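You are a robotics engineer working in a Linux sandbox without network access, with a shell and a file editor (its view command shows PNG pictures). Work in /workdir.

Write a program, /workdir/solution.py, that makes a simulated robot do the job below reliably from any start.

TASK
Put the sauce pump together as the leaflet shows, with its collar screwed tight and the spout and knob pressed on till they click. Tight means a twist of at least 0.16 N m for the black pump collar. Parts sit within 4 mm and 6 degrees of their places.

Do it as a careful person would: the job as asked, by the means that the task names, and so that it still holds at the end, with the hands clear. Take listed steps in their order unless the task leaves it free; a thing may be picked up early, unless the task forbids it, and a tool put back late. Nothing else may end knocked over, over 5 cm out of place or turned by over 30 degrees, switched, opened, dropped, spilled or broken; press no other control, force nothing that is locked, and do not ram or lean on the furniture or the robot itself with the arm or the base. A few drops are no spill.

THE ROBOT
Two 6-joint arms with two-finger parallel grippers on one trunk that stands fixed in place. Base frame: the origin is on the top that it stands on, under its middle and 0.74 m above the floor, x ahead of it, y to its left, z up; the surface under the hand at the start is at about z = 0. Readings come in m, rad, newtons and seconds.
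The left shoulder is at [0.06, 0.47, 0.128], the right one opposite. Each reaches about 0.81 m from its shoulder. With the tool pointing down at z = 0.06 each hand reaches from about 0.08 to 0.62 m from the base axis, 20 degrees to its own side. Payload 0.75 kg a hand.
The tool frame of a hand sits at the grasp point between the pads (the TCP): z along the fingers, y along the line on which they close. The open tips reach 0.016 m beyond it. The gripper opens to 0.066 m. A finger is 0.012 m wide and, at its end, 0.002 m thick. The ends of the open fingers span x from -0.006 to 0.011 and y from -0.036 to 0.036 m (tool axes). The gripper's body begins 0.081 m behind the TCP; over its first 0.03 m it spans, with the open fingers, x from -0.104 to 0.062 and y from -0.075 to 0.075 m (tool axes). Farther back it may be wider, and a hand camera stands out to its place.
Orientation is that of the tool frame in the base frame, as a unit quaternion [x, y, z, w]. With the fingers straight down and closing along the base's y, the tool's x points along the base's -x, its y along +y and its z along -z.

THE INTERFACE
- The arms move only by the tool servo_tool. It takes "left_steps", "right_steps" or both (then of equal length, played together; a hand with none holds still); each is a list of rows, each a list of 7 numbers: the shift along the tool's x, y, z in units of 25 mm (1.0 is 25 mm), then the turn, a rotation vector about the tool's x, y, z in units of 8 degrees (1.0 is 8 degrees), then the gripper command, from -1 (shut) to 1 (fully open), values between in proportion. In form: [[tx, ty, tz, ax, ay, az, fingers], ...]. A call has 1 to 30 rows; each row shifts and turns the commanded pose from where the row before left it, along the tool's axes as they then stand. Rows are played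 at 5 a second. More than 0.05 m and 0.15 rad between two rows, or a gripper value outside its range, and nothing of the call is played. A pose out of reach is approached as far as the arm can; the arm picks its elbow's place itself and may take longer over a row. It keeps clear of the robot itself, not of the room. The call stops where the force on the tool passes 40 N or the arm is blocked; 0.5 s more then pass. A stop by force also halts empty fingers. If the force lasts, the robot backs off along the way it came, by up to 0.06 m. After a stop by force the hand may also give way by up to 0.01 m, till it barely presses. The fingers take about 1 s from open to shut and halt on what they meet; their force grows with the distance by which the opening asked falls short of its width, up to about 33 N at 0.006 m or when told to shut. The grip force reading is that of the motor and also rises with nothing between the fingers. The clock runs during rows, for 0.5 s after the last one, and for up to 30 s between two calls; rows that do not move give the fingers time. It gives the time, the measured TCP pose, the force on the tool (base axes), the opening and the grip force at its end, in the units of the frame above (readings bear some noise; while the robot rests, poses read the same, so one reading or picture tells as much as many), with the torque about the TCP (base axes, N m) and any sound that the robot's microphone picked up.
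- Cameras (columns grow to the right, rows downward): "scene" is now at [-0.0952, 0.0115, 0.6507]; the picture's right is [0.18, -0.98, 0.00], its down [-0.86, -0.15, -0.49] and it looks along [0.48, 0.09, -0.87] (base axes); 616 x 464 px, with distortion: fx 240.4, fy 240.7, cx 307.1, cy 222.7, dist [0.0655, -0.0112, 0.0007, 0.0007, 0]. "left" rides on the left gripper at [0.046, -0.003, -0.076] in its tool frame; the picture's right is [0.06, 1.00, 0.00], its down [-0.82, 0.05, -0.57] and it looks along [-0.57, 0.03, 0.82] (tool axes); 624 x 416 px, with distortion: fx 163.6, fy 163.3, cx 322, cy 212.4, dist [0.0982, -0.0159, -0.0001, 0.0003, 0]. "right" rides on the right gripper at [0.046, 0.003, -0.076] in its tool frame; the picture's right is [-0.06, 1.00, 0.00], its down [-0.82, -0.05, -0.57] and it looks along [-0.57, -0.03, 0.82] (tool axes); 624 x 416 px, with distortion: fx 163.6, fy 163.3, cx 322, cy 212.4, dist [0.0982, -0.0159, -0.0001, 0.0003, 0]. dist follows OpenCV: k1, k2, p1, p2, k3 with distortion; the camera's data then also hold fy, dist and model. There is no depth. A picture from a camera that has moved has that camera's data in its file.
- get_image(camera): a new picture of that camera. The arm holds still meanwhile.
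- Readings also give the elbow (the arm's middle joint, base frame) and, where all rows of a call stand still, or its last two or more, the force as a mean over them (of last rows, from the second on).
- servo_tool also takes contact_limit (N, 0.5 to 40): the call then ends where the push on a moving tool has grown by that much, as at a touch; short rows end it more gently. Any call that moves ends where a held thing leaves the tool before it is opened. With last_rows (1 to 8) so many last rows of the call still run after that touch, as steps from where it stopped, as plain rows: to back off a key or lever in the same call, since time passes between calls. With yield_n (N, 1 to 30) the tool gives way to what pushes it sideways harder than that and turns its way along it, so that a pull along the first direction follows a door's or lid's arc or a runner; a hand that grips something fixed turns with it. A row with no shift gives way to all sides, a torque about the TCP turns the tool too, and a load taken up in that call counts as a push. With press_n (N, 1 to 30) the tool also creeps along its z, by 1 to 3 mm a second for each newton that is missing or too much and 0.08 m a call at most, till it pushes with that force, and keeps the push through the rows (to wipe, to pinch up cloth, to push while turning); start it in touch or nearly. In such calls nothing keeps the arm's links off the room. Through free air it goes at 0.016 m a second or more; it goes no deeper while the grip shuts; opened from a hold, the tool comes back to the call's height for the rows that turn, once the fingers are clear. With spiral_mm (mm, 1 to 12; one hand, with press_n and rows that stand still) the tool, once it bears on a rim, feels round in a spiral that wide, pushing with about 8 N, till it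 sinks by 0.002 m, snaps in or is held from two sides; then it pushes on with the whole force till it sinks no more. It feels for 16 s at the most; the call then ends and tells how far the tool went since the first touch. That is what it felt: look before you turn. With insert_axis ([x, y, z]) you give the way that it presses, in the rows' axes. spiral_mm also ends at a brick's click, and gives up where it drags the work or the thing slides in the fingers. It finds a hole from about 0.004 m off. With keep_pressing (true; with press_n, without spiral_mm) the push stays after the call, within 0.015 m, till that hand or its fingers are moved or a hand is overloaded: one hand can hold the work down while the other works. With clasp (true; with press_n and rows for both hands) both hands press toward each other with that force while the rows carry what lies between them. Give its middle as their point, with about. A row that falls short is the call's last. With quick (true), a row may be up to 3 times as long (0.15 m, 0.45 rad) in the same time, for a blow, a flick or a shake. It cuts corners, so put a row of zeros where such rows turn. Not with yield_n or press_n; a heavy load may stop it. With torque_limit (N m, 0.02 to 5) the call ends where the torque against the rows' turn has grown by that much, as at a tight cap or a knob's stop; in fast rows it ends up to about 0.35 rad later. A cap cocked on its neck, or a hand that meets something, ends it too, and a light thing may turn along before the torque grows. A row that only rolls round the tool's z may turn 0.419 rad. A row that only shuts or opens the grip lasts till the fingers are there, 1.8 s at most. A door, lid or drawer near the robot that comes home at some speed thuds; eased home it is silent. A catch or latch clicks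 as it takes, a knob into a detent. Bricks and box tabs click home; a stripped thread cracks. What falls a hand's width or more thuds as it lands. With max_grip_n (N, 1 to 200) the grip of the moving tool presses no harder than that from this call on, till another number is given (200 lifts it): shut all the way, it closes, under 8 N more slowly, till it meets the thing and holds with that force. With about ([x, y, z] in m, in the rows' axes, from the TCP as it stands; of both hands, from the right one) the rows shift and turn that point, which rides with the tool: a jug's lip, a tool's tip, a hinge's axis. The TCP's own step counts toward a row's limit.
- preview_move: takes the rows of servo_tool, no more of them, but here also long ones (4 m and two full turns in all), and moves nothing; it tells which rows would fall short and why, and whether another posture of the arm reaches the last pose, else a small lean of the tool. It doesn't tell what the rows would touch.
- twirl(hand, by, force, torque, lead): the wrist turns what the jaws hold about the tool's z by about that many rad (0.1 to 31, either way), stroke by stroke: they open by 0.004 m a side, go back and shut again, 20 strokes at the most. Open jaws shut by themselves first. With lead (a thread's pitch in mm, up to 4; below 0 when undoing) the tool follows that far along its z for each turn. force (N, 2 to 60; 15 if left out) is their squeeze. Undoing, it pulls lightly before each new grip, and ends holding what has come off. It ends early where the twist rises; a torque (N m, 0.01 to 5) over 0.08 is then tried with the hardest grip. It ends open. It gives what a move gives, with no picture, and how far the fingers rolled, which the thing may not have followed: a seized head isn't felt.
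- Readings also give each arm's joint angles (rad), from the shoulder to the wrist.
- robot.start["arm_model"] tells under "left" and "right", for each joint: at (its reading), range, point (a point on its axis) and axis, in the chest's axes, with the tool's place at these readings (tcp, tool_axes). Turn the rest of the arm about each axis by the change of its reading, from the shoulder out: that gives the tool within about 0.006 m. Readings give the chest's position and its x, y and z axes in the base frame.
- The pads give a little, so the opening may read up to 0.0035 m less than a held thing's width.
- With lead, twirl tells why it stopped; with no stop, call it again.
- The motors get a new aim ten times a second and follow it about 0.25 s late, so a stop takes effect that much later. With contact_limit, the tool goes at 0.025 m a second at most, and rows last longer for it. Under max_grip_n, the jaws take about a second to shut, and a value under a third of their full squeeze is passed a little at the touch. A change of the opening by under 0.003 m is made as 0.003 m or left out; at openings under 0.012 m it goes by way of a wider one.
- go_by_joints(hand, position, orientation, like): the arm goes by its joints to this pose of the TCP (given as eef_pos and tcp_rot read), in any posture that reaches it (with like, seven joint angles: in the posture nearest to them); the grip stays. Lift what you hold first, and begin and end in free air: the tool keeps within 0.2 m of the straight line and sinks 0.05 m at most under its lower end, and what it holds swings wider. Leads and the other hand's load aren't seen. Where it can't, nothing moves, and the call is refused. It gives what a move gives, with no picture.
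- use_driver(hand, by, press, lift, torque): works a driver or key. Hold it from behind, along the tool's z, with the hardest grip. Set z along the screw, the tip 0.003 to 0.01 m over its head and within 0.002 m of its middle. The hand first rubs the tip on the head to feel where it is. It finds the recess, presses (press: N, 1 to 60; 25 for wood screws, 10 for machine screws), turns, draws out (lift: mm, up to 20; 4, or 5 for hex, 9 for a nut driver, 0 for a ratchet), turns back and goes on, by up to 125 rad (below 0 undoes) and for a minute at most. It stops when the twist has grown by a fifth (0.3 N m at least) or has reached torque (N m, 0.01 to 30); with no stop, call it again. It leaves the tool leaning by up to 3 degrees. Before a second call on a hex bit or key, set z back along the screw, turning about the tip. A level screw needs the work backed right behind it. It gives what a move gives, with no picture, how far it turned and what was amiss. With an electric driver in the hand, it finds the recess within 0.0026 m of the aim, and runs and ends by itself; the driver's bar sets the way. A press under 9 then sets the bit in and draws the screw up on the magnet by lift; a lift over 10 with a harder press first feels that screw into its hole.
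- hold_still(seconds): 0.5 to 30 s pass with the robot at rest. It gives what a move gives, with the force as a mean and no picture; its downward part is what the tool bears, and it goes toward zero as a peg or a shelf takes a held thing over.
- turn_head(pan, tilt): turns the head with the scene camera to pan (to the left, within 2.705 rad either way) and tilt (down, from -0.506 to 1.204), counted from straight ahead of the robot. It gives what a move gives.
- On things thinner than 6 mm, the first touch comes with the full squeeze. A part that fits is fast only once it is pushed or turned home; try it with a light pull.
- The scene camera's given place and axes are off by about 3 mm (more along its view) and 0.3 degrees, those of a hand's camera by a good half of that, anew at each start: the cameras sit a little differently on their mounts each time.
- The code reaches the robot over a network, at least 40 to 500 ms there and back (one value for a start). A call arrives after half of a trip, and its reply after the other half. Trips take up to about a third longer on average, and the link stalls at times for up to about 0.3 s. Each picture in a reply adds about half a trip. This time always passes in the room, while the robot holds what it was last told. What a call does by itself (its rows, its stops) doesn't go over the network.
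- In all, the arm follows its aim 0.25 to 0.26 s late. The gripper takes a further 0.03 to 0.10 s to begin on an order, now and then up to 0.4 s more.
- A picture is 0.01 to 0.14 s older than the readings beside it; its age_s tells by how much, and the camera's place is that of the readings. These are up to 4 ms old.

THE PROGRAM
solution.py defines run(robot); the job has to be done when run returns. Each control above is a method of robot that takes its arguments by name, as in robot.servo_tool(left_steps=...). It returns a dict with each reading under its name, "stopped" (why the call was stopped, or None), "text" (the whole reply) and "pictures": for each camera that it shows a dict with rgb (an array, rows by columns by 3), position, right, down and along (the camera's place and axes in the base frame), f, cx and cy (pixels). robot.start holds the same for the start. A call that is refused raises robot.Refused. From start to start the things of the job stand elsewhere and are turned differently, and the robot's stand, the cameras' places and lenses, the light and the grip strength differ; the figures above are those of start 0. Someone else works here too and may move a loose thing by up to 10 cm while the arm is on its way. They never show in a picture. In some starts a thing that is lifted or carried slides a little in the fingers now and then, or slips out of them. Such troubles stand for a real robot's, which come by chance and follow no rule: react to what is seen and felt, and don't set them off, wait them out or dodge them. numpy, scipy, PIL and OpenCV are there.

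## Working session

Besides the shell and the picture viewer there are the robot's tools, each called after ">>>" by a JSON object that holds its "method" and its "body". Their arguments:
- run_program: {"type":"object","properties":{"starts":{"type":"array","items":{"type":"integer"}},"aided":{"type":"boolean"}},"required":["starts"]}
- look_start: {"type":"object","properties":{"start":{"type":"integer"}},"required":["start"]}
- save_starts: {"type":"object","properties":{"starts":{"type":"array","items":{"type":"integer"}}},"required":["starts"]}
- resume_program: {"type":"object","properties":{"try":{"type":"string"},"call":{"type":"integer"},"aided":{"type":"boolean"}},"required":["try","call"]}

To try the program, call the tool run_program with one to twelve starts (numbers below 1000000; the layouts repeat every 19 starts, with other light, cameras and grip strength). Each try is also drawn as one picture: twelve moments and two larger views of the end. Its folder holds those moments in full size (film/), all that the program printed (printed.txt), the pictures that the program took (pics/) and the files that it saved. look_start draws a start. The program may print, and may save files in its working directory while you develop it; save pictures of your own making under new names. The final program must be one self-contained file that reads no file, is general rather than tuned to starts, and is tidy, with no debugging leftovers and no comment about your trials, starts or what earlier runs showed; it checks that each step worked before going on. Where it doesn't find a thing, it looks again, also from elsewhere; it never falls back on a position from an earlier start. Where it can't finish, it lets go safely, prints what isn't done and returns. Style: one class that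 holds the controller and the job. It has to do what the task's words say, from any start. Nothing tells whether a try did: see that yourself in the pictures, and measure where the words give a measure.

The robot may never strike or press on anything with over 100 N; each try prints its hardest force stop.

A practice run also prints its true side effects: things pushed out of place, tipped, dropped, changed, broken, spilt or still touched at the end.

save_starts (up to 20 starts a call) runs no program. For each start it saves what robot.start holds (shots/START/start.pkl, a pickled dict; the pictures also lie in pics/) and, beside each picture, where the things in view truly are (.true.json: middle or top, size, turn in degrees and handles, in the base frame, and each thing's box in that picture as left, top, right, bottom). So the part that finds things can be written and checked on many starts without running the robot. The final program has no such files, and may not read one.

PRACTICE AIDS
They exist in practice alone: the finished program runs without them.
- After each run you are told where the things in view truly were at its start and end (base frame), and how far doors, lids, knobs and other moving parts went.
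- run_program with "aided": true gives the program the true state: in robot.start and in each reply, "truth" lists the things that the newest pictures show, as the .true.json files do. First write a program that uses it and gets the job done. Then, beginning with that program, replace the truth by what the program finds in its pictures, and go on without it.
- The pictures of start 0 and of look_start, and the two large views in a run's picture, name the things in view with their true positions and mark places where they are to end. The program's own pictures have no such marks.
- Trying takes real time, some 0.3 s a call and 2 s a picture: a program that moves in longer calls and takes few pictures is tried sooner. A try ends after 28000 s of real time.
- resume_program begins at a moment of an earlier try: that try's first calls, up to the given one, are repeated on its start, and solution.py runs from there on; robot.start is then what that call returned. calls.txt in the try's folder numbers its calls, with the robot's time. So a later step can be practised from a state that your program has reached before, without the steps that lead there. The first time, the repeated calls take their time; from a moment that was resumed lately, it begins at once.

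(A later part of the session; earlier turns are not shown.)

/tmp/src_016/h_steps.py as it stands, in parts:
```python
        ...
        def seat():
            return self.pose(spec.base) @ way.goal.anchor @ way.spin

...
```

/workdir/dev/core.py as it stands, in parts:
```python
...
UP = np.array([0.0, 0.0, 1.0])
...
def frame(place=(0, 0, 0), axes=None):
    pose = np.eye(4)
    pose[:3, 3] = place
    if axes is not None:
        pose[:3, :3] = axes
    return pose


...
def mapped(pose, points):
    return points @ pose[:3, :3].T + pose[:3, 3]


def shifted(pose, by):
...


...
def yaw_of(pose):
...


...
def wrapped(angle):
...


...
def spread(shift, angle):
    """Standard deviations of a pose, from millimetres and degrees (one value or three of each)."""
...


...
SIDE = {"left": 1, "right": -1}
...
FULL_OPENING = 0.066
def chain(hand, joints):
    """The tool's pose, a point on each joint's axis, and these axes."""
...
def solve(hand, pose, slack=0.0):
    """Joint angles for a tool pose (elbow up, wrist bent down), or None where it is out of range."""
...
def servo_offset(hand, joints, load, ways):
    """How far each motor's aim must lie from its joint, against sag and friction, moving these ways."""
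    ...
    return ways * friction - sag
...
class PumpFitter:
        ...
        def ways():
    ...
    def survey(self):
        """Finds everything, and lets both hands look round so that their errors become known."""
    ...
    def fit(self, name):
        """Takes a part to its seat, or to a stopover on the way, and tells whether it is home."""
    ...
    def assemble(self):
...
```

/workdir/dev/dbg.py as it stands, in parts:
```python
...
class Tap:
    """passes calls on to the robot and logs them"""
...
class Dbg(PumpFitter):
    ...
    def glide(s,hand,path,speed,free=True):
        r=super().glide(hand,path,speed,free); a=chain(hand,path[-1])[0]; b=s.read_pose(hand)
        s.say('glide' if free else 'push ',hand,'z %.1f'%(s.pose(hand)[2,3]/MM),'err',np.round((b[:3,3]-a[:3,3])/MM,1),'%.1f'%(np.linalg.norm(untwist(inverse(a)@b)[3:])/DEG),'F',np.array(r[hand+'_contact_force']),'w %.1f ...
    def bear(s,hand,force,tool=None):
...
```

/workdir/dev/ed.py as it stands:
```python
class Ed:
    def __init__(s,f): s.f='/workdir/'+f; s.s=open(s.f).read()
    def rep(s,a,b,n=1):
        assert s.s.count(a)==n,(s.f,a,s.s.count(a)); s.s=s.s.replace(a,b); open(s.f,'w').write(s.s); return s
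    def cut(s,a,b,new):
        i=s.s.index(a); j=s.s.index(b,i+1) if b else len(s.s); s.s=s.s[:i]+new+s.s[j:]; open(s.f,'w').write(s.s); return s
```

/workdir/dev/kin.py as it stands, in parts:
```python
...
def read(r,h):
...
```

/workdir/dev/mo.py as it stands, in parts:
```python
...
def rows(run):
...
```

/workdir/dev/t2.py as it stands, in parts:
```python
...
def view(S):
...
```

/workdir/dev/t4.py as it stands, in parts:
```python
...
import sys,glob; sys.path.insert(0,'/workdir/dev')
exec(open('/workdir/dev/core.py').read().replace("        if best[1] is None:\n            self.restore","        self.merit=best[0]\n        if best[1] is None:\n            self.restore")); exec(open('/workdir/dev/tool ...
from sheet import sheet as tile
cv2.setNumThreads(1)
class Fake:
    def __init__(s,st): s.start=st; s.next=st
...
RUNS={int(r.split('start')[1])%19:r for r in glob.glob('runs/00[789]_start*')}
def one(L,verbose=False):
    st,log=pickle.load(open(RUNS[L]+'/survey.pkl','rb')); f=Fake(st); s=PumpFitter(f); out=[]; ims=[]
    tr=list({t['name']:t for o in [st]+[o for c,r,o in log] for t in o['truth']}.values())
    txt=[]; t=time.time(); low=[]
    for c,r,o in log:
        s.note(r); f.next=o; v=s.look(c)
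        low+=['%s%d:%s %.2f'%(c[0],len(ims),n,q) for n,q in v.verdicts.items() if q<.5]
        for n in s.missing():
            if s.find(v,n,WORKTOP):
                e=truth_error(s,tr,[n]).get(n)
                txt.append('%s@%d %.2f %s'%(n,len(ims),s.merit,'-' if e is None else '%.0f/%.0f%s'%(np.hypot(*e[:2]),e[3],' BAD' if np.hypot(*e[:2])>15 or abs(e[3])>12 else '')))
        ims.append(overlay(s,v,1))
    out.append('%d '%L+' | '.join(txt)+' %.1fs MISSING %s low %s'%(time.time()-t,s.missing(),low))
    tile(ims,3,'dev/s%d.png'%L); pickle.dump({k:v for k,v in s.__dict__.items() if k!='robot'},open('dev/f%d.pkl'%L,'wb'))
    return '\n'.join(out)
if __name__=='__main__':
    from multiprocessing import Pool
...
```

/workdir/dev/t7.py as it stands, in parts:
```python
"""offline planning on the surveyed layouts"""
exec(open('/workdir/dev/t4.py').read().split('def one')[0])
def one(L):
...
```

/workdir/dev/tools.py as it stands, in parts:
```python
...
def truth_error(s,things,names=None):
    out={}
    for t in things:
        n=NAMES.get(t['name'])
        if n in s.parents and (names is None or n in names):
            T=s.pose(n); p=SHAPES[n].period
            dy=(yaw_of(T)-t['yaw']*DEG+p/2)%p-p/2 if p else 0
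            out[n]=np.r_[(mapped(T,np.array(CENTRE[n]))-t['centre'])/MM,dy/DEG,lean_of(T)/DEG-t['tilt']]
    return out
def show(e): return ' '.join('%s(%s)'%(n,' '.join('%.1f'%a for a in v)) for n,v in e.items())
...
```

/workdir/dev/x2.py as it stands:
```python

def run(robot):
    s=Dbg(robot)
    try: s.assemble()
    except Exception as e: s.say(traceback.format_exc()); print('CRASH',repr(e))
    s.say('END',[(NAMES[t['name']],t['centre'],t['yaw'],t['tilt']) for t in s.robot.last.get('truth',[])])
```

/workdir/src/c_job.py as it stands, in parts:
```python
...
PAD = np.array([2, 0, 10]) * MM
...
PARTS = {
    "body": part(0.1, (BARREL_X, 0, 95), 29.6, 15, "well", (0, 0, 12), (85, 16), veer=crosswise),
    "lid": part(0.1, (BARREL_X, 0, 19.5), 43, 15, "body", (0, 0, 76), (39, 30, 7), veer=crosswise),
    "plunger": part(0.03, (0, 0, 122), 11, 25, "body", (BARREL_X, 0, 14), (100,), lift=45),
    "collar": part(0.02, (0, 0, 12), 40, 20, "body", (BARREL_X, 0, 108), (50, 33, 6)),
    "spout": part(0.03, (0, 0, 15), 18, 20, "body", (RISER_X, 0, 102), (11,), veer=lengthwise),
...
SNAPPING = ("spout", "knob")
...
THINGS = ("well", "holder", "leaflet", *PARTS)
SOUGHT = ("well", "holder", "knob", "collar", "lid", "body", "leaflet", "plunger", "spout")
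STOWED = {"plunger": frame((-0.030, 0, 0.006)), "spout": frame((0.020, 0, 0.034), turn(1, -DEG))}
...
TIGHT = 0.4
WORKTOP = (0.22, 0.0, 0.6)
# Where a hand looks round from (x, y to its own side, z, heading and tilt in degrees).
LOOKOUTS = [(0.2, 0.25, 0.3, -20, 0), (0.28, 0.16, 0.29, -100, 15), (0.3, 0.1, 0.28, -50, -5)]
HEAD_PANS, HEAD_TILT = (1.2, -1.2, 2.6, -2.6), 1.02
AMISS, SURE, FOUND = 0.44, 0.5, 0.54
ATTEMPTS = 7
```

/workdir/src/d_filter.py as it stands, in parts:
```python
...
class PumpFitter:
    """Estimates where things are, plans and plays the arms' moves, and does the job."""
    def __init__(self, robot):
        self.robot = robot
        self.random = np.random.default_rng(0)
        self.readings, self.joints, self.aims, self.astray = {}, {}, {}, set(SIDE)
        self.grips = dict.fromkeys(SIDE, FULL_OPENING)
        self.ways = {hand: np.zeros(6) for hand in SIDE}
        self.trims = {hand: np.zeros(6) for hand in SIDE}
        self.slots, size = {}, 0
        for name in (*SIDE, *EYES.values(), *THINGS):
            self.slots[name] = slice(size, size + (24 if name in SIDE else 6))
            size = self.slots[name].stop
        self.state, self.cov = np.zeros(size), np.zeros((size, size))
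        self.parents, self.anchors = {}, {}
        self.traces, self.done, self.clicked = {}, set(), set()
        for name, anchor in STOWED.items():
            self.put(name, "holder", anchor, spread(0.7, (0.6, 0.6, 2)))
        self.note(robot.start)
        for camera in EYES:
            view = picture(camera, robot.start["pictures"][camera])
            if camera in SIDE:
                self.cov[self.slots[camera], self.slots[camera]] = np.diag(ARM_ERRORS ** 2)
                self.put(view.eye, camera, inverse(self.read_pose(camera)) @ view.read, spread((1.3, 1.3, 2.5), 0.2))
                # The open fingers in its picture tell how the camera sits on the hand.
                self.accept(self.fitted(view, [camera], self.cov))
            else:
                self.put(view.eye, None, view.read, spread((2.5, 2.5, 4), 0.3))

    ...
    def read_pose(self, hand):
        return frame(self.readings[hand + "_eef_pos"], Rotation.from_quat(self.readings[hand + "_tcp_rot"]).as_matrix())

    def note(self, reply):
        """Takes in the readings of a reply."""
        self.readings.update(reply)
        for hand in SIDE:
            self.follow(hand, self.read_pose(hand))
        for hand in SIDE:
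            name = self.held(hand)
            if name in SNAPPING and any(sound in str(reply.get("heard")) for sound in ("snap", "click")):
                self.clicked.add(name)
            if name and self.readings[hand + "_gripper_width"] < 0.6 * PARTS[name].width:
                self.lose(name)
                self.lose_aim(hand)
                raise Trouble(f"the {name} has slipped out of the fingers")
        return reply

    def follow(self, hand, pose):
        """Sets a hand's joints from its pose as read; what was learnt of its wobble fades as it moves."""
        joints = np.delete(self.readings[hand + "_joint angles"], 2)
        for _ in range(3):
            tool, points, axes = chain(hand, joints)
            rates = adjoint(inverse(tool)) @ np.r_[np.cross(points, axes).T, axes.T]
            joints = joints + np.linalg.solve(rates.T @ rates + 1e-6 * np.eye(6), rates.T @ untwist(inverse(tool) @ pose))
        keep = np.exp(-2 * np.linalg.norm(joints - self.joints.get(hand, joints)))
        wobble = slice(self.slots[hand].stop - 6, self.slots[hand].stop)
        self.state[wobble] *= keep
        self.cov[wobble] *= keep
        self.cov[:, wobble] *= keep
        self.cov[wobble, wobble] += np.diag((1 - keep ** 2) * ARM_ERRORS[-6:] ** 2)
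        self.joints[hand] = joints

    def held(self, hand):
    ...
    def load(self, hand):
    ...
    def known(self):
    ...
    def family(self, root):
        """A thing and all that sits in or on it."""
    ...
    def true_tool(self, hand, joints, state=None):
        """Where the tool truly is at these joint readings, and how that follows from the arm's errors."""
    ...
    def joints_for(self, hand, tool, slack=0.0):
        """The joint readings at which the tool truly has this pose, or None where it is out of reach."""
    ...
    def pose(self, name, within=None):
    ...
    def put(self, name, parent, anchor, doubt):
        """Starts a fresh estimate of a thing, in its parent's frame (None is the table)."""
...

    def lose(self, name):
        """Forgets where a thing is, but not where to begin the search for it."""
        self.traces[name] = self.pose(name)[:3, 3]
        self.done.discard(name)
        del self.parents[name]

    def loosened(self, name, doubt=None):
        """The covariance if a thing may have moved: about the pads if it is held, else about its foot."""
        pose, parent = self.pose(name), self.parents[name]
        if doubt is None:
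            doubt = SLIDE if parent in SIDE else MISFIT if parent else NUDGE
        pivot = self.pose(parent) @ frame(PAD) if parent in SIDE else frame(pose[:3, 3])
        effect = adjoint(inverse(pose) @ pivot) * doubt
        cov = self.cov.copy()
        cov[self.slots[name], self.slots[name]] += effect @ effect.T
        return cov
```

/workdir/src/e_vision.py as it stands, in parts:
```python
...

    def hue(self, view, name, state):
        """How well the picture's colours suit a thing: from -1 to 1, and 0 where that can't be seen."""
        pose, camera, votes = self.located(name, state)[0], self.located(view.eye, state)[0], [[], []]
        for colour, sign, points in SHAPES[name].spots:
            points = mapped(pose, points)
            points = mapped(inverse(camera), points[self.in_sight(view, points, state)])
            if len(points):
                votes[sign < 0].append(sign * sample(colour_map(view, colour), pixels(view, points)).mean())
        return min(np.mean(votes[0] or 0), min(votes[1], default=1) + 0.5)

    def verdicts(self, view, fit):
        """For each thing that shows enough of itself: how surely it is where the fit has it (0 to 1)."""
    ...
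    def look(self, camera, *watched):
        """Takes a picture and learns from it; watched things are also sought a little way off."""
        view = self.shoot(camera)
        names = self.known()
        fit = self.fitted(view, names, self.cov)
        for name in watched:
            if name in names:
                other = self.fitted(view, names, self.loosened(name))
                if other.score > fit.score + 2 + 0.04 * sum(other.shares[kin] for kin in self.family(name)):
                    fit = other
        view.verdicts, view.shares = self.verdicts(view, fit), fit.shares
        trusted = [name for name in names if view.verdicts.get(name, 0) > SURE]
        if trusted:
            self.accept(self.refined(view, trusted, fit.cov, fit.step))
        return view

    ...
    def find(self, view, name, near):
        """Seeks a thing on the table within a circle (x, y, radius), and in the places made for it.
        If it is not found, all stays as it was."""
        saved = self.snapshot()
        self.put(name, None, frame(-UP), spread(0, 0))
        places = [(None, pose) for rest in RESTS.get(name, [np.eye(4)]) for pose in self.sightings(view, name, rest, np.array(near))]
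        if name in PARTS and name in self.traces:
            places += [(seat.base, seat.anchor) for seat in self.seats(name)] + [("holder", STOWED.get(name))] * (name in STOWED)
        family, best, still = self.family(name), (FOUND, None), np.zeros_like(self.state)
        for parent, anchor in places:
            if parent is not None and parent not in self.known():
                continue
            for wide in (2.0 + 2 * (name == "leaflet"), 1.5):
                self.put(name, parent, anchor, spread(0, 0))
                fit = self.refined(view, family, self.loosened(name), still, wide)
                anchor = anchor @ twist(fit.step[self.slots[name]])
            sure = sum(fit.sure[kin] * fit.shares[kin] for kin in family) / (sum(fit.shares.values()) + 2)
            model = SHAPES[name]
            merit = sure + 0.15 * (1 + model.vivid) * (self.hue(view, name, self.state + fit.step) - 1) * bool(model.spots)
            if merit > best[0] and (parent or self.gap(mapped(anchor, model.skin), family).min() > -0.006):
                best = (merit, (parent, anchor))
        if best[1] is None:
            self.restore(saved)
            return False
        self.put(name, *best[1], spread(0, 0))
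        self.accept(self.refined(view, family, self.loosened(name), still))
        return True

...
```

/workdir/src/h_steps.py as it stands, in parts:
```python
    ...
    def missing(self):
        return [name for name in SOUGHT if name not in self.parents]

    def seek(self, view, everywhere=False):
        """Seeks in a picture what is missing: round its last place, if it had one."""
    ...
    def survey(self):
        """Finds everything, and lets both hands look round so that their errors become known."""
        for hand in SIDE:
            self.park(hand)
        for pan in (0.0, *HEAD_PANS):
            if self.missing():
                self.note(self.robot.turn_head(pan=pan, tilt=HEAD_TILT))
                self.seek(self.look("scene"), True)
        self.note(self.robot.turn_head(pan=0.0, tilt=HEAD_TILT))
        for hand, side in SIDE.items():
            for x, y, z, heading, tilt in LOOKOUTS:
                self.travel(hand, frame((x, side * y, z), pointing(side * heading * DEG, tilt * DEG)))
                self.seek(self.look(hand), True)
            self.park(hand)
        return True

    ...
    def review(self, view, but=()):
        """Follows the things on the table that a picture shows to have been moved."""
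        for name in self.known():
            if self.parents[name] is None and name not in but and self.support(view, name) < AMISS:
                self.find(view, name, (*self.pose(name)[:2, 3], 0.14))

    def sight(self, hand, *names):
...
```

View /workdir/dev/s18.png

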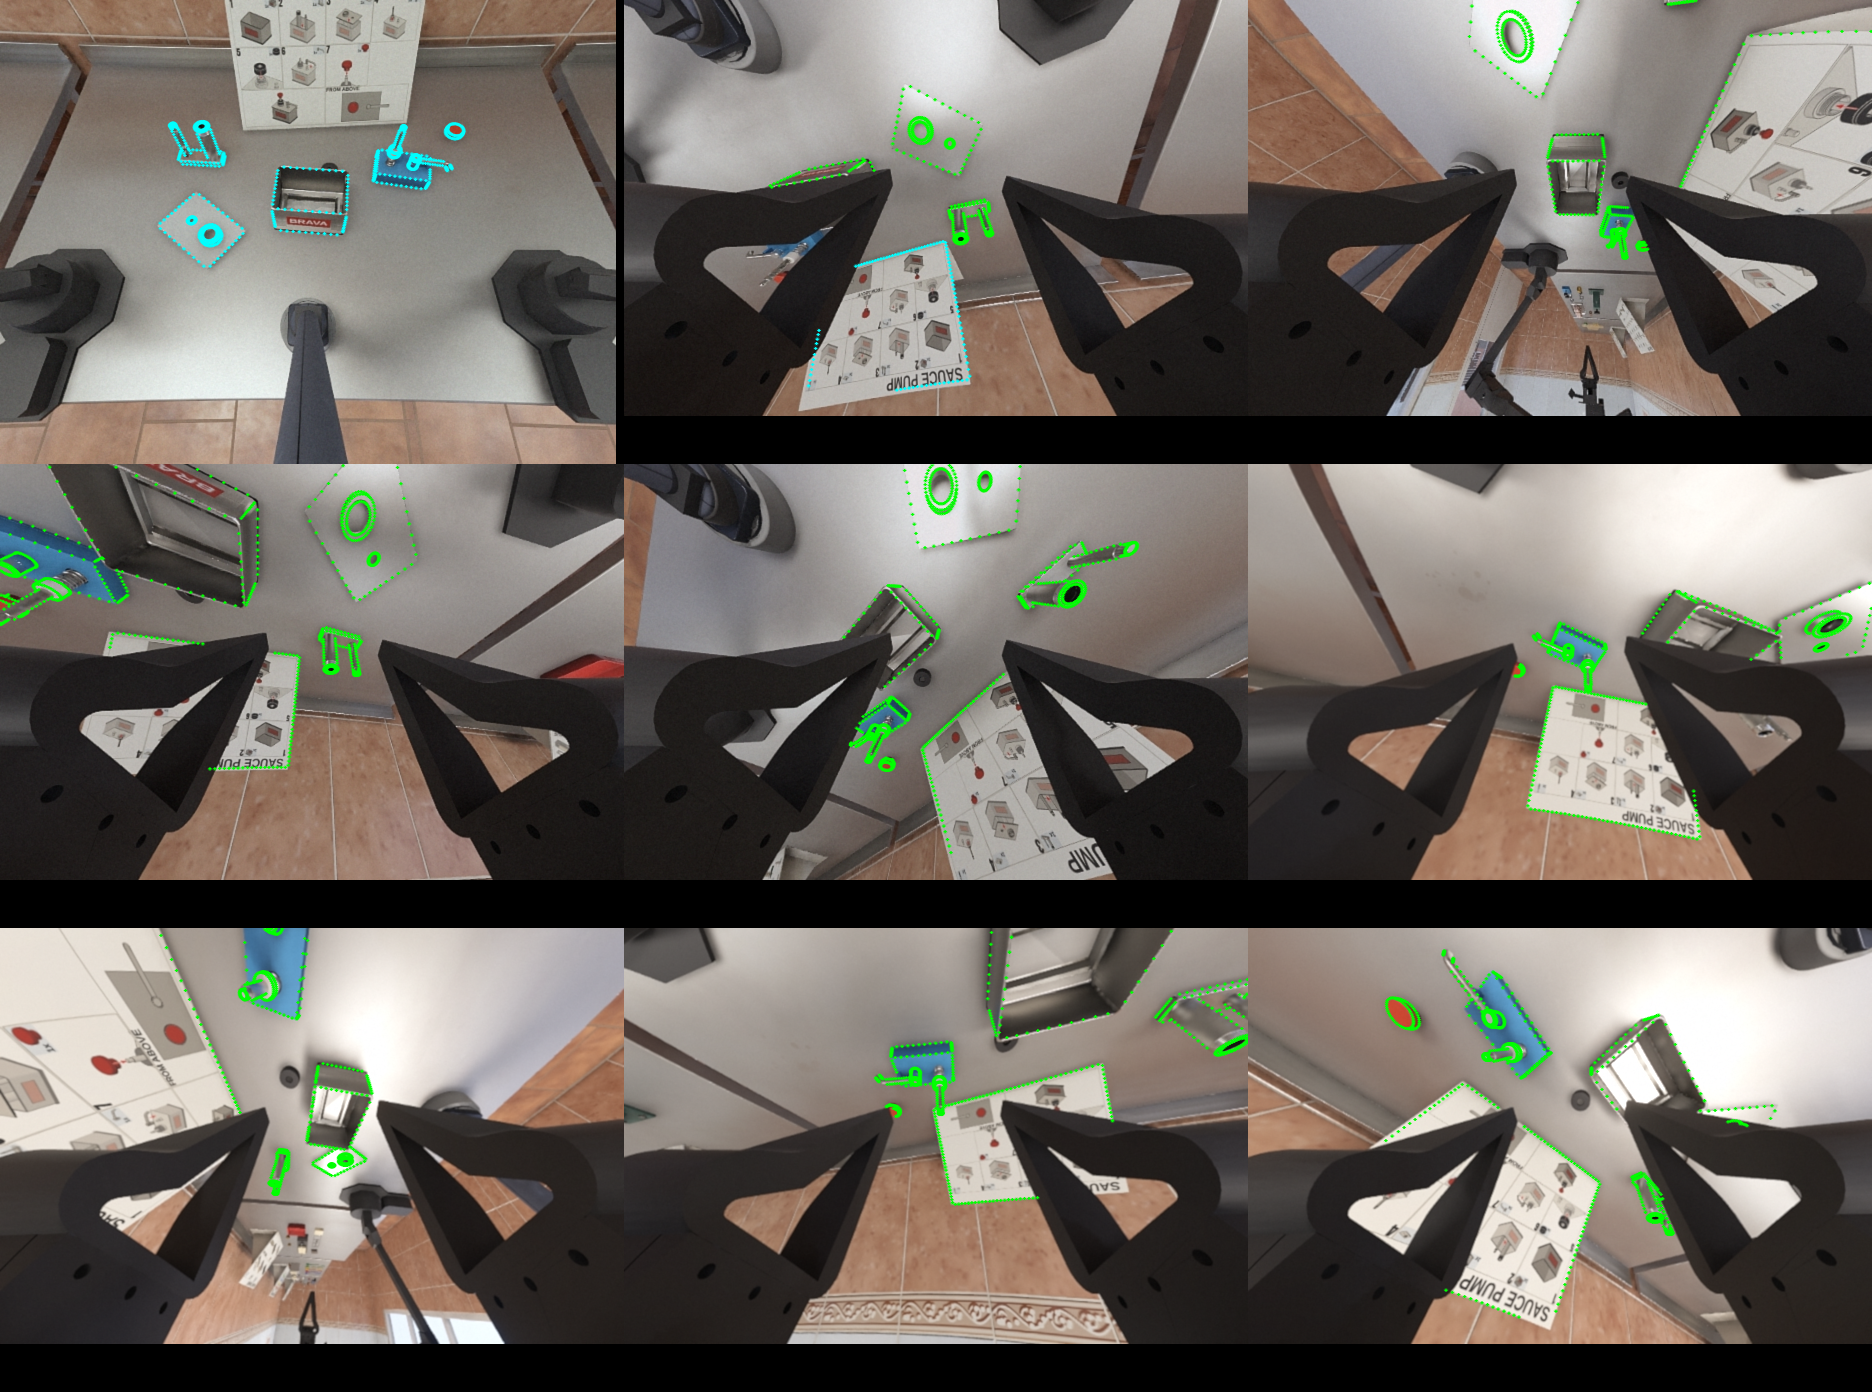

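```bash
cd /workdir; cat > /tmp/e.py <<'EOF'
import sys; sys.path.insert(0,'/workdir/dev')
from ed import Ed
c=Ed('src/c_job.py')
c.rep('WORKTOP = (0.22, 0.0, 0.6)','WORKTOP = (0.15, 0.0, 0.56)')
c.rep('HEAD_PANS, HEAD_TILT = (1.2, -1.2, 2.6, -2.6), 1.02\nAMISS, SURE, FOUND = 0.44, 0.5, 0.54','''GAZES = [(0.0, 1.02), (0.0, 0.75), (1.2, 1.1), (-1.2, 1.1), (2.6, 1.1), (-2.6, 1.1)]
# How well a thing must match a picture: to be missed, to be learnt from, to be found, and to be sought no more.
AMISS, SURE, FOUND, CERTAIN = 0.44, 0.5, 0.54, 0.7''')
d=Ed('src/d_filter.py')
d.rep('self.traces, self.done, self.clicked = {}, set(), set()\n','self.merits = {name: float(name in STOWED) for name in SOUGHT}\n        self.traces, self.done, self.clicked = {}, set(), set()\n')
d.cut('    def lose(','    def loosened(','''    def doubt(self, name):
        """Has a thing sought anew, beginning round its last place."""
        self.traces[name], self.merits[name] = self.pose(name)[:3, 3], 0.0

    def lose(self, name):
        self.doubt(name)
        self.done.discard(name)
        del self.parents[name]

''')
v=Ed('src/e_vision.py')
v.rep('self.family(name), (FOUND, None),','self.family(name), (max(FOUND, self.merits[name]), None),')
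v.rep('''        self.put(name, *best[1], spread(0, 0))
''','''        self.merits[name] = best[0]
        self.put(name, *best[1], spread(0, 0))
''')
v.rep('''        if trusted:
''','''        for name in trusted:
            self.merits[name] = max(self.merits[name], view.verdicts[name])
        if trusted:
''')
h=Ed('src/h_steps.py')
h.rep('[name for name in SOUGHT if name not in self.parents]','[name for name in SOUGHT if self.merits[name] < CERTAIN and self.parents.get(name) not in SIDE]')
h.cut('        for pan in (0.0','        for hand, side in SIDE.items','''        for pan, tilt in GAZES:
            if self.missing():
                self.note(self.robot.turn_head(pan=pan, tilt=tilt))
                self.seek(self.look("scene"), True)
        self.note(self.robot.turn_head(pan=GAZES[0][0], tilt=GAZES[0][1]))
''')
h.rep('''                self.find(view, name, (*self.pose(name)[:2, 3], 0.14))
''','''                self.doubt(name)
                self.find(view, name, (*self.traces[name][:2], 0.14))
''')
Ed('dev/t4.py').rep('s.merit,','s.merits[n],')
EOF
python3 /tmp/e.py; dev/build.sh dev/tools.py dev/dbg.py dev/x2.py; python3 dev/t4.py 9 18 2 5 | cut -c1-400
```

```text
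9 well@0 0.84 4/0 | holder@0 0.82 5/-0 | knob@0 0.74 5/0 | collar@0 0.72 4/0 | lid@0 0.78 5/0 | body@0 0.88 3/-0 | leaflet@0 0.57 847/4 BAD 24.8s MISSING [] low ['l1:leaflet 0.47', 'l4:leaflet 0.34', 'r5:leaflet 0.45', 'r8:leaflet 0.46']
18 well@0 0.80 8/-0 | holder@0 0.78 7/-1 | knob@0 0.79 8/0 | lid@0 0.86 6/-0 | body@0 0.83 9/0 | leaflet@1 0.58 11/0 | collar@2 0.79 7/0 25.9s MISSING [] low []
2 well@0 0.59 6/0 | holder@0 0.76 4/-0 | knob@0 0.81 4/0 | collar@0 0.82 4/0 | lid@0 0.84 4/-0 | body@0 0.85 9/-0 | leaflet@0 0.75 5/0 17.4s MISSING [] low []
5 well@0 0.58 3/0 | holder@0 0.85 4/-0 | knob@0 0.82 3/0 | collar@0 0.83 3/0 | lid@0 0.81 2/0 | body@0 0.86 4/0 | leaflet@0 0.71 3/0 14.4s MISSING [] low []
```

```bash
cd /workdir; cat > /tmp/e.py <<'EOF'
import sys; sys.path.insert(0,'/workdir/dev')
from ed import Ed
v=Ed('src/e_vision.py')
v.rep('def hue(self, view, name, state):','def hue(self, view, name, state, unseen=0):').rep("from -1 to 1, and 0 where that can't be seen.","from -1 to 1, or unseen where they do not show.").rep('np.mean(votes[0] or 0)','np.mean(votes[0] or unseen)')
v.rep('''            merit = sure + 0.15 * (1 + model.vivid) * (self.hue(view, name, self.state + fit.step) - 1) * bool(model.spots)
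''','''            hue = self.hue(view, name, self.state + fit.step, -model.vivid) if model.spots else 1
            merit = sure + 0.15 * (1 + model.vivid) * (hue - 1)
''')
Ed('dev/t4.py').rep('.replace("        if best[1] is None:\\n            self.restore","        self.merit=best[0]\\n        if best[1] is None:\\n            self.restore")','')
EOF
python3 /tmp/e.py; dev/build.sh dev/tools.py dev/dbg.py dev/x2.py; python3 dev/t4.py 9 18 | cut -c1-400; cat > dev/sum.sh <<'EOF'
#!/bin/bash
for d in "$@"; do echo "== $d"; grep '>>\|!!\|= find False\|pick \|END\|stir\|= sits False' $d/log.txt | grep -v '!! fit\|!! assemble\|!! approach\|!! pick\|!! deliver' | sed 's/  */ /g; s/\[[-0-9. yl]*\] \[[-0-9. yl]*\]//; s/servo_tool None //' | cut -c1-${W:-150}; done
EOF
```

```text
9 well@0 0.84 4/0 | holder@0 0.82 5/-0 | knob@0 0.74 5/0 | collar@0 0.72 4/0 | lid@0 0.78 5/0 | body@0 0.88 3/-0 24.8s MISSING ['leaflet'] low []
18 well@0 0.80 8/-0 | holder@0 0.78 7/-1 | knob@0 0.79 8/0 | lid@0 0.86 6/-0 | body@0 0.83 9/0 | leaflet@1 0.58 11/0 | collar@2 0.79 7/0 24.9s MISSING [] low []
```

>>> {"method": "run_program", "body": {"starts": [0,2,3,9], "aided": true}}

```text
start 0: the program ran to its end; ended at 11 s after 6 calls; force stops 0; side effects: none; picture: runs/017_start0/film.png
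truly, at the start (base frame, m): steel sauce well middle [0.333, -0.055, 0.048], turned -63.0 degrees; pump body middle [0.161, -0.003, 0.057], turned -69.0 degrees; pump lid middle [0.41, 0.203, 0.012], turned -144.0 degrees; pump plunger middle [0.469, -0.223, 0.078], turned -85.0 degrees; black pump collar middle [0.475, 0.015, 0.01], turned 88.0 degrees; pump spout middle [0.476, -0.31, 0.05], turned -85.0 degrees; red pump knob middle [0.322, -0.214, 0.014], turned 143.0 degrees; leaflet middle [0.638, -0.052, 0.133], turned -92.0 degrees; end fork middle [0.23, -1.038, 0.016], turned -90.0 degrees; pump parts holder middle [0.471, -0.253, 0.026], turned -85.0 degrees
truly, at the end (base frame, m): steel sauce well middle [0.333, -0.055, 0.048], turned -63.0 degrees; pump body middle [0.161, -0.003, 0.057], turned -69.0 degrees; pump lid middle [0.41, 0.203, 0.012], turned -144.0 degrees; pump plunger middle [0.469, -0.223, 0.078], turned -85.0 degrees; black pump collar middle [0.475, 0.015, 0.01], turned 88.0 degrees; pump spout middle [0.476, -0.31, 0.05], turned -85.0 degrees; red pump knob middle [0.322, -0.214, 0.014], turned 143.0 degrees
CRASH KeyError('holder')

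start 2: the program ran to its end; ended at 14 s after 6 calls; force stops 0; side effects: none; picture: runs/017_start2/film.png
truly, at the start (base frame, m): steel sauce well middle [0.362, 0.013, 0.048], turned -162.0 degrees; pump body middle [0.381, 0.271, 0.057], turned -13.0 degrees; pump lid middle [0.126, 0.048, 0.012], turned 92.0 degrees; pump plunger middle [0.379, -0.189, 0.078], turned -116.0 degrees; black pump collar middle [0.213, -0.196, 0.01], turned 39.0 degrees; pump spout middle [0.34, -0.268, 0.05], turned -116.0 degrees; red pump knob middle [0.127, -0.121, 0.014], turned 91.0 degrees; pump parts holder middle [0.365, -0.216, 0.026], turned -116.0 degrees; leaflet middle [0.588, -0.015, 0.133], turned -95.0 degrees
truly, at the end (base frame, m): steel sauce well middle [0.362, 0.013, 0.048], turned -162.0 degrees; pump body middle [0.381, 0.271, 0.057], turned -13.0 degrees; pump lid middle [0.126, 0.048, 0.012], turned 92.0 degrees; pump plunger middle [0.379, -0.189, 0.078], turned -116.0 degrees; black pump collar middle [0.213, -0.196, 0.01], turned 39.0 degrees; pump spout middle [0.34, -0.268, 0.05], turned -116.0 degrees; red pump knob middle [0.127, -0.121, 0.014], turned 91.0 degrees; pump parts holder middle [0.365, -0.216, 0.026], turned -116.0 degrees
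CRASH KeyError('holder')

start 3: the program ran to its end; ended at 9 s after 6 calls; force stops 0; side effects: none; picture: runs/017_start3/film.png
truly, at the start (base frame, m): steel sauce well middle [0.284, 0.057, 0.048], turned -83.0 degrees; pump body middle [0.404, 0.372, 0.057], turned -62.0 degrees; pump lid middle [0.208, 0.291, 0.012], turned -151.0 degrees; pump plunger middle [0.297, -0.089, 0.078], turned -106.0 degrees; black pump collar middle [0.175, 0.162, 0.01], turned -103.0 degrees; pump spout middle [0.274, -0.173, 0.05], turned -106.0 degrees; red pump knob middle [0.099, 0.052, 0.014], turned 150.0 degrees; pump parts holder middle [0.289, -0.118, 0.026], turned -106.0 degrees; leaflet middle [0.542, 0.061, 0.133], turned -84.0 degrees
truly, at the end (base frame, m): steel sauce well middle [0.284, 0.057, 0.048], turned -83.0 degrees; pump body middle [0.404, 0.372, 0.057], turned -62.0 degrees; pump lid middle [0.208, 0.291, 0.012], turned -151.0 degrees; pump plunger middle [0.297, -0.089, 0.078], turned -106.0 degrees; black pump collar middle [0.175, 0.162, 0.01], turned -103.0 degrees; pump spout middle [0.274, -0.173, 0.05], turned -106.0 degrees; red pump knob middle [0.099, 0.052, 0.014], turned 150.0 degrees
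CRASH KeyError('holder')

start 9: the program ran to its end; ended at 8 s after 6 calls; force stops 0; side effects: none; picture: runs/017_start9/film.png
truly, at the start (base frame, m): steel sauce well middle [0.069, -0.277, 0.048], turned -1.0 degrees; pump body middle [-0.05, -0.223, 0.057], turned -98.0 degrees; pump lid middle [0.323, -0.109, 0.012], turned 78.0 degrees; pump plunger middle [0.127, 0.171, 0.078], turned 72.0 degrees; black pump collar middle [0.026, 0.162, 0.01], turned -154.0 degrees; pump spout middle [0.155, 0.254, 0.05], turned 72.0 degrees; red pump knob middle [0.207, -0.025, 0.014], turned 32.0 degrees
truly, at the end (base frame, m): steel sauce well middle [0.069, -0.277, 0.048], turned -1.0 degrees; pump body middle [-0.05, -0.223, 0.057], turned -98.0 degrees; pump lid middle [0.323, -0.109, 0.012], turned 78.0 degrees; pump plunger middle [0.127, 0.171, 0.078], turned 72.0 degrees; black pump collar middle [0.026, 0.162, 0.01], turned -154.0 degrees; pump spout middle [0.155, 0.254, 0.05], turned 72.0 degrees; red pump knob middle [0.207, -0.025, 0.014], turned 32.0 degrees; pump parts holder middle [0.137, 0.199, 0.026], turned 72.0 degrees
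CRASH KeyError('holder')
```

```bash
cd /workdir; cat > /tmp/e.py <<'EOF'
import sys; sys.path.insert(0,'/workdir/dev')
from ed import Ed
Ed('src/d_filter.py').rep('self.parents, self.anchors = {}, {}','self.parents, self.anchors = {}, dict.fromkeys(THINGS, frame(-UP))')
Ed('dev/tools.py').rep('if n in s.parents and','if n in s.known() and')
EOF
python3 /tmp/e.py; cat > dev/smoke.py <<'EOF'
"""offline control-flow test: perfect arms, no vision. usage: smoke.py LAYOUT.."""
exec(open('/workdir/dev/t4.py').read().split('def one')[0])
exec(open('/workdir/dev/dbg.py').read())
class Sim:
    class Refused(Exception): pass
    def __init__(r): r.start=None; r.turned=0; r.calls=0; r.pics=0
    def reply(r,**k): r.calls+=1; return {**r.s.readings,'stopped':None,'text':'','heard':None,'time_s':0,**k}
    def to(r,hand,aim,grip=None):
        s=r.s; q=solve(hand,aim,0.3); q=q-s.trims[hand]-servo_offset(hand,q,s.load(hand),s.ways[hand]); out={}; F=0
        n=s.held(hand)
        if n:
            tool=s.true_tool(hand,q)[0]; P=tool@s.pose(n,hand); seat=s.pose(PARTS[n].base)@PARTS[n].seat
            floor=seat[2,3] if np.hypot(*(P-seat)[:2,3])<.01 else 0
            if P[2,3]<floor:
                F=(floor-P[2,3])*2000; q=s.joints_for(hand,shifted(tool,(floor-P[2,3])*UP),.3)
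                if F>18 and floor>0 and n in SNAPPING: out['heard']='snap'
        w=s.readings[hand+'_gripper_width']; T=np.zeros(3)
        if grip is not None:
            w=(grip+1)/2*FULL_OPENING
            if w==0:
                pad=mapped(s.true_tool(hand,q)[0],PAD)
                near=[m for m in PARTS if m in s.known() and np.linalg.norm(mapped(s.pose(m),PARTS[m].grip)-pad)<.012]
                w=PARTS[near[0]].width if near else 0
                if near==['collar'] and not n:
                    r.turned+=abs(wrapped(yaw_of(chain(hand,q)[0]@np.diag([1,-1,-1,1]))-yaw_of(s.read_pose(hand)@np.diag([1,-1,-1,1])))); T[2]=.5*(r.turned>20)
        P=chain(hand,q)[0]
        return {**out,hand+'_eef_pos':P[:3,3],hand+'_tcp_rot':Rotation.from_matrix(P[:3,:3]).as_quat(),hand+'_joint angles':np.insert(q,2,0),hand+'_contact_force':[0,0,F],hand+'_torque':T,hand+'_gripper_width':w}
    def servo_tool(r,**k):
        (key,rows),=k.items(); hand=key[:-6]
        assert np.linalg.norm(np.array(rows)[:,:3],axis=1).max()<2 and np.linalg.norm(np.array(rows)[:,3:6],axis=1).max()<1.07 and abs(rows[0][6])<=1,rows
        return r.reply(**r.to(hand,r.s.aims[hand],rows[-1][6]))
    def go_by_joints(r,hand,**k): return r.reply(**r.to(hand,r.s.aims[hand]))
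    def turn_head(r,**k): return r.reply()
class Smoke(Dbg):
    def look(s,camera,*w):
        s.robot.r.pics+=1; return Bag(verdicts=dict.fromkeys(s.known(),.8),shares=dict.fromkeys(s.known(),10))
    def seek(s,*a): pass
    def dump(s): return 0
def one(L):
    d='/tmp/smoke%d'%L; os.makedirs(d,exist_ok=True); os.chdir(d); t=time.time()
    s=Smoke.__new__(Smoke); vars(s).update(pickle.load(open('/workdir/dev/f%d.pkl'%L,'rb'))); r=Sim(); r.s=s; s.robot=Tap(r); s.say=s.robot.say
    for k,v in vars(PumpFitter(Fake(pickle.load(open('/workdir/'+RUNS[L]+'/survey.pkl','rb'))[0]))).items(): vars(s).setdefault(k,v)
    s.assemble(); return L,r.calls,r.pics,'%.0fs'%(time.time()-t)
if __name__=='__main__':
    from multiprocessing import Pool
    with Pool(2) as p:
        for o in p.imap(one,[int(a) for a in sys.argv[1:]] or range(19)): print(o,flush=True)
EOF
dev/build.sh dev/tools.py dev/dbg.py dev/x2.py; python3 dev/smoke.py 0 9 2>&1 | tail -30
```

```text
(0, 120, 112, '5s')
(9, 122, 112, '5s')
Setback: the body has slipped out of the fingers
Setback: the body was not found
Setback: the body was not found
Setback: the body was not found
Setback: the body was not found
Setback: the body was not found
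Setback: the body was not found
Not done: body, lid, plunger, collar, tightening, spout, knob
Setback: the body has slipped out of the fingers
Setback: the body was not found
Setback: the body was not found
Setback: the body was not found
Setback: the body was not found
Setback: the body was not found
Setback: the body was not found
Not done: body, lid, plunger, collar, tightening, spout, knob
```

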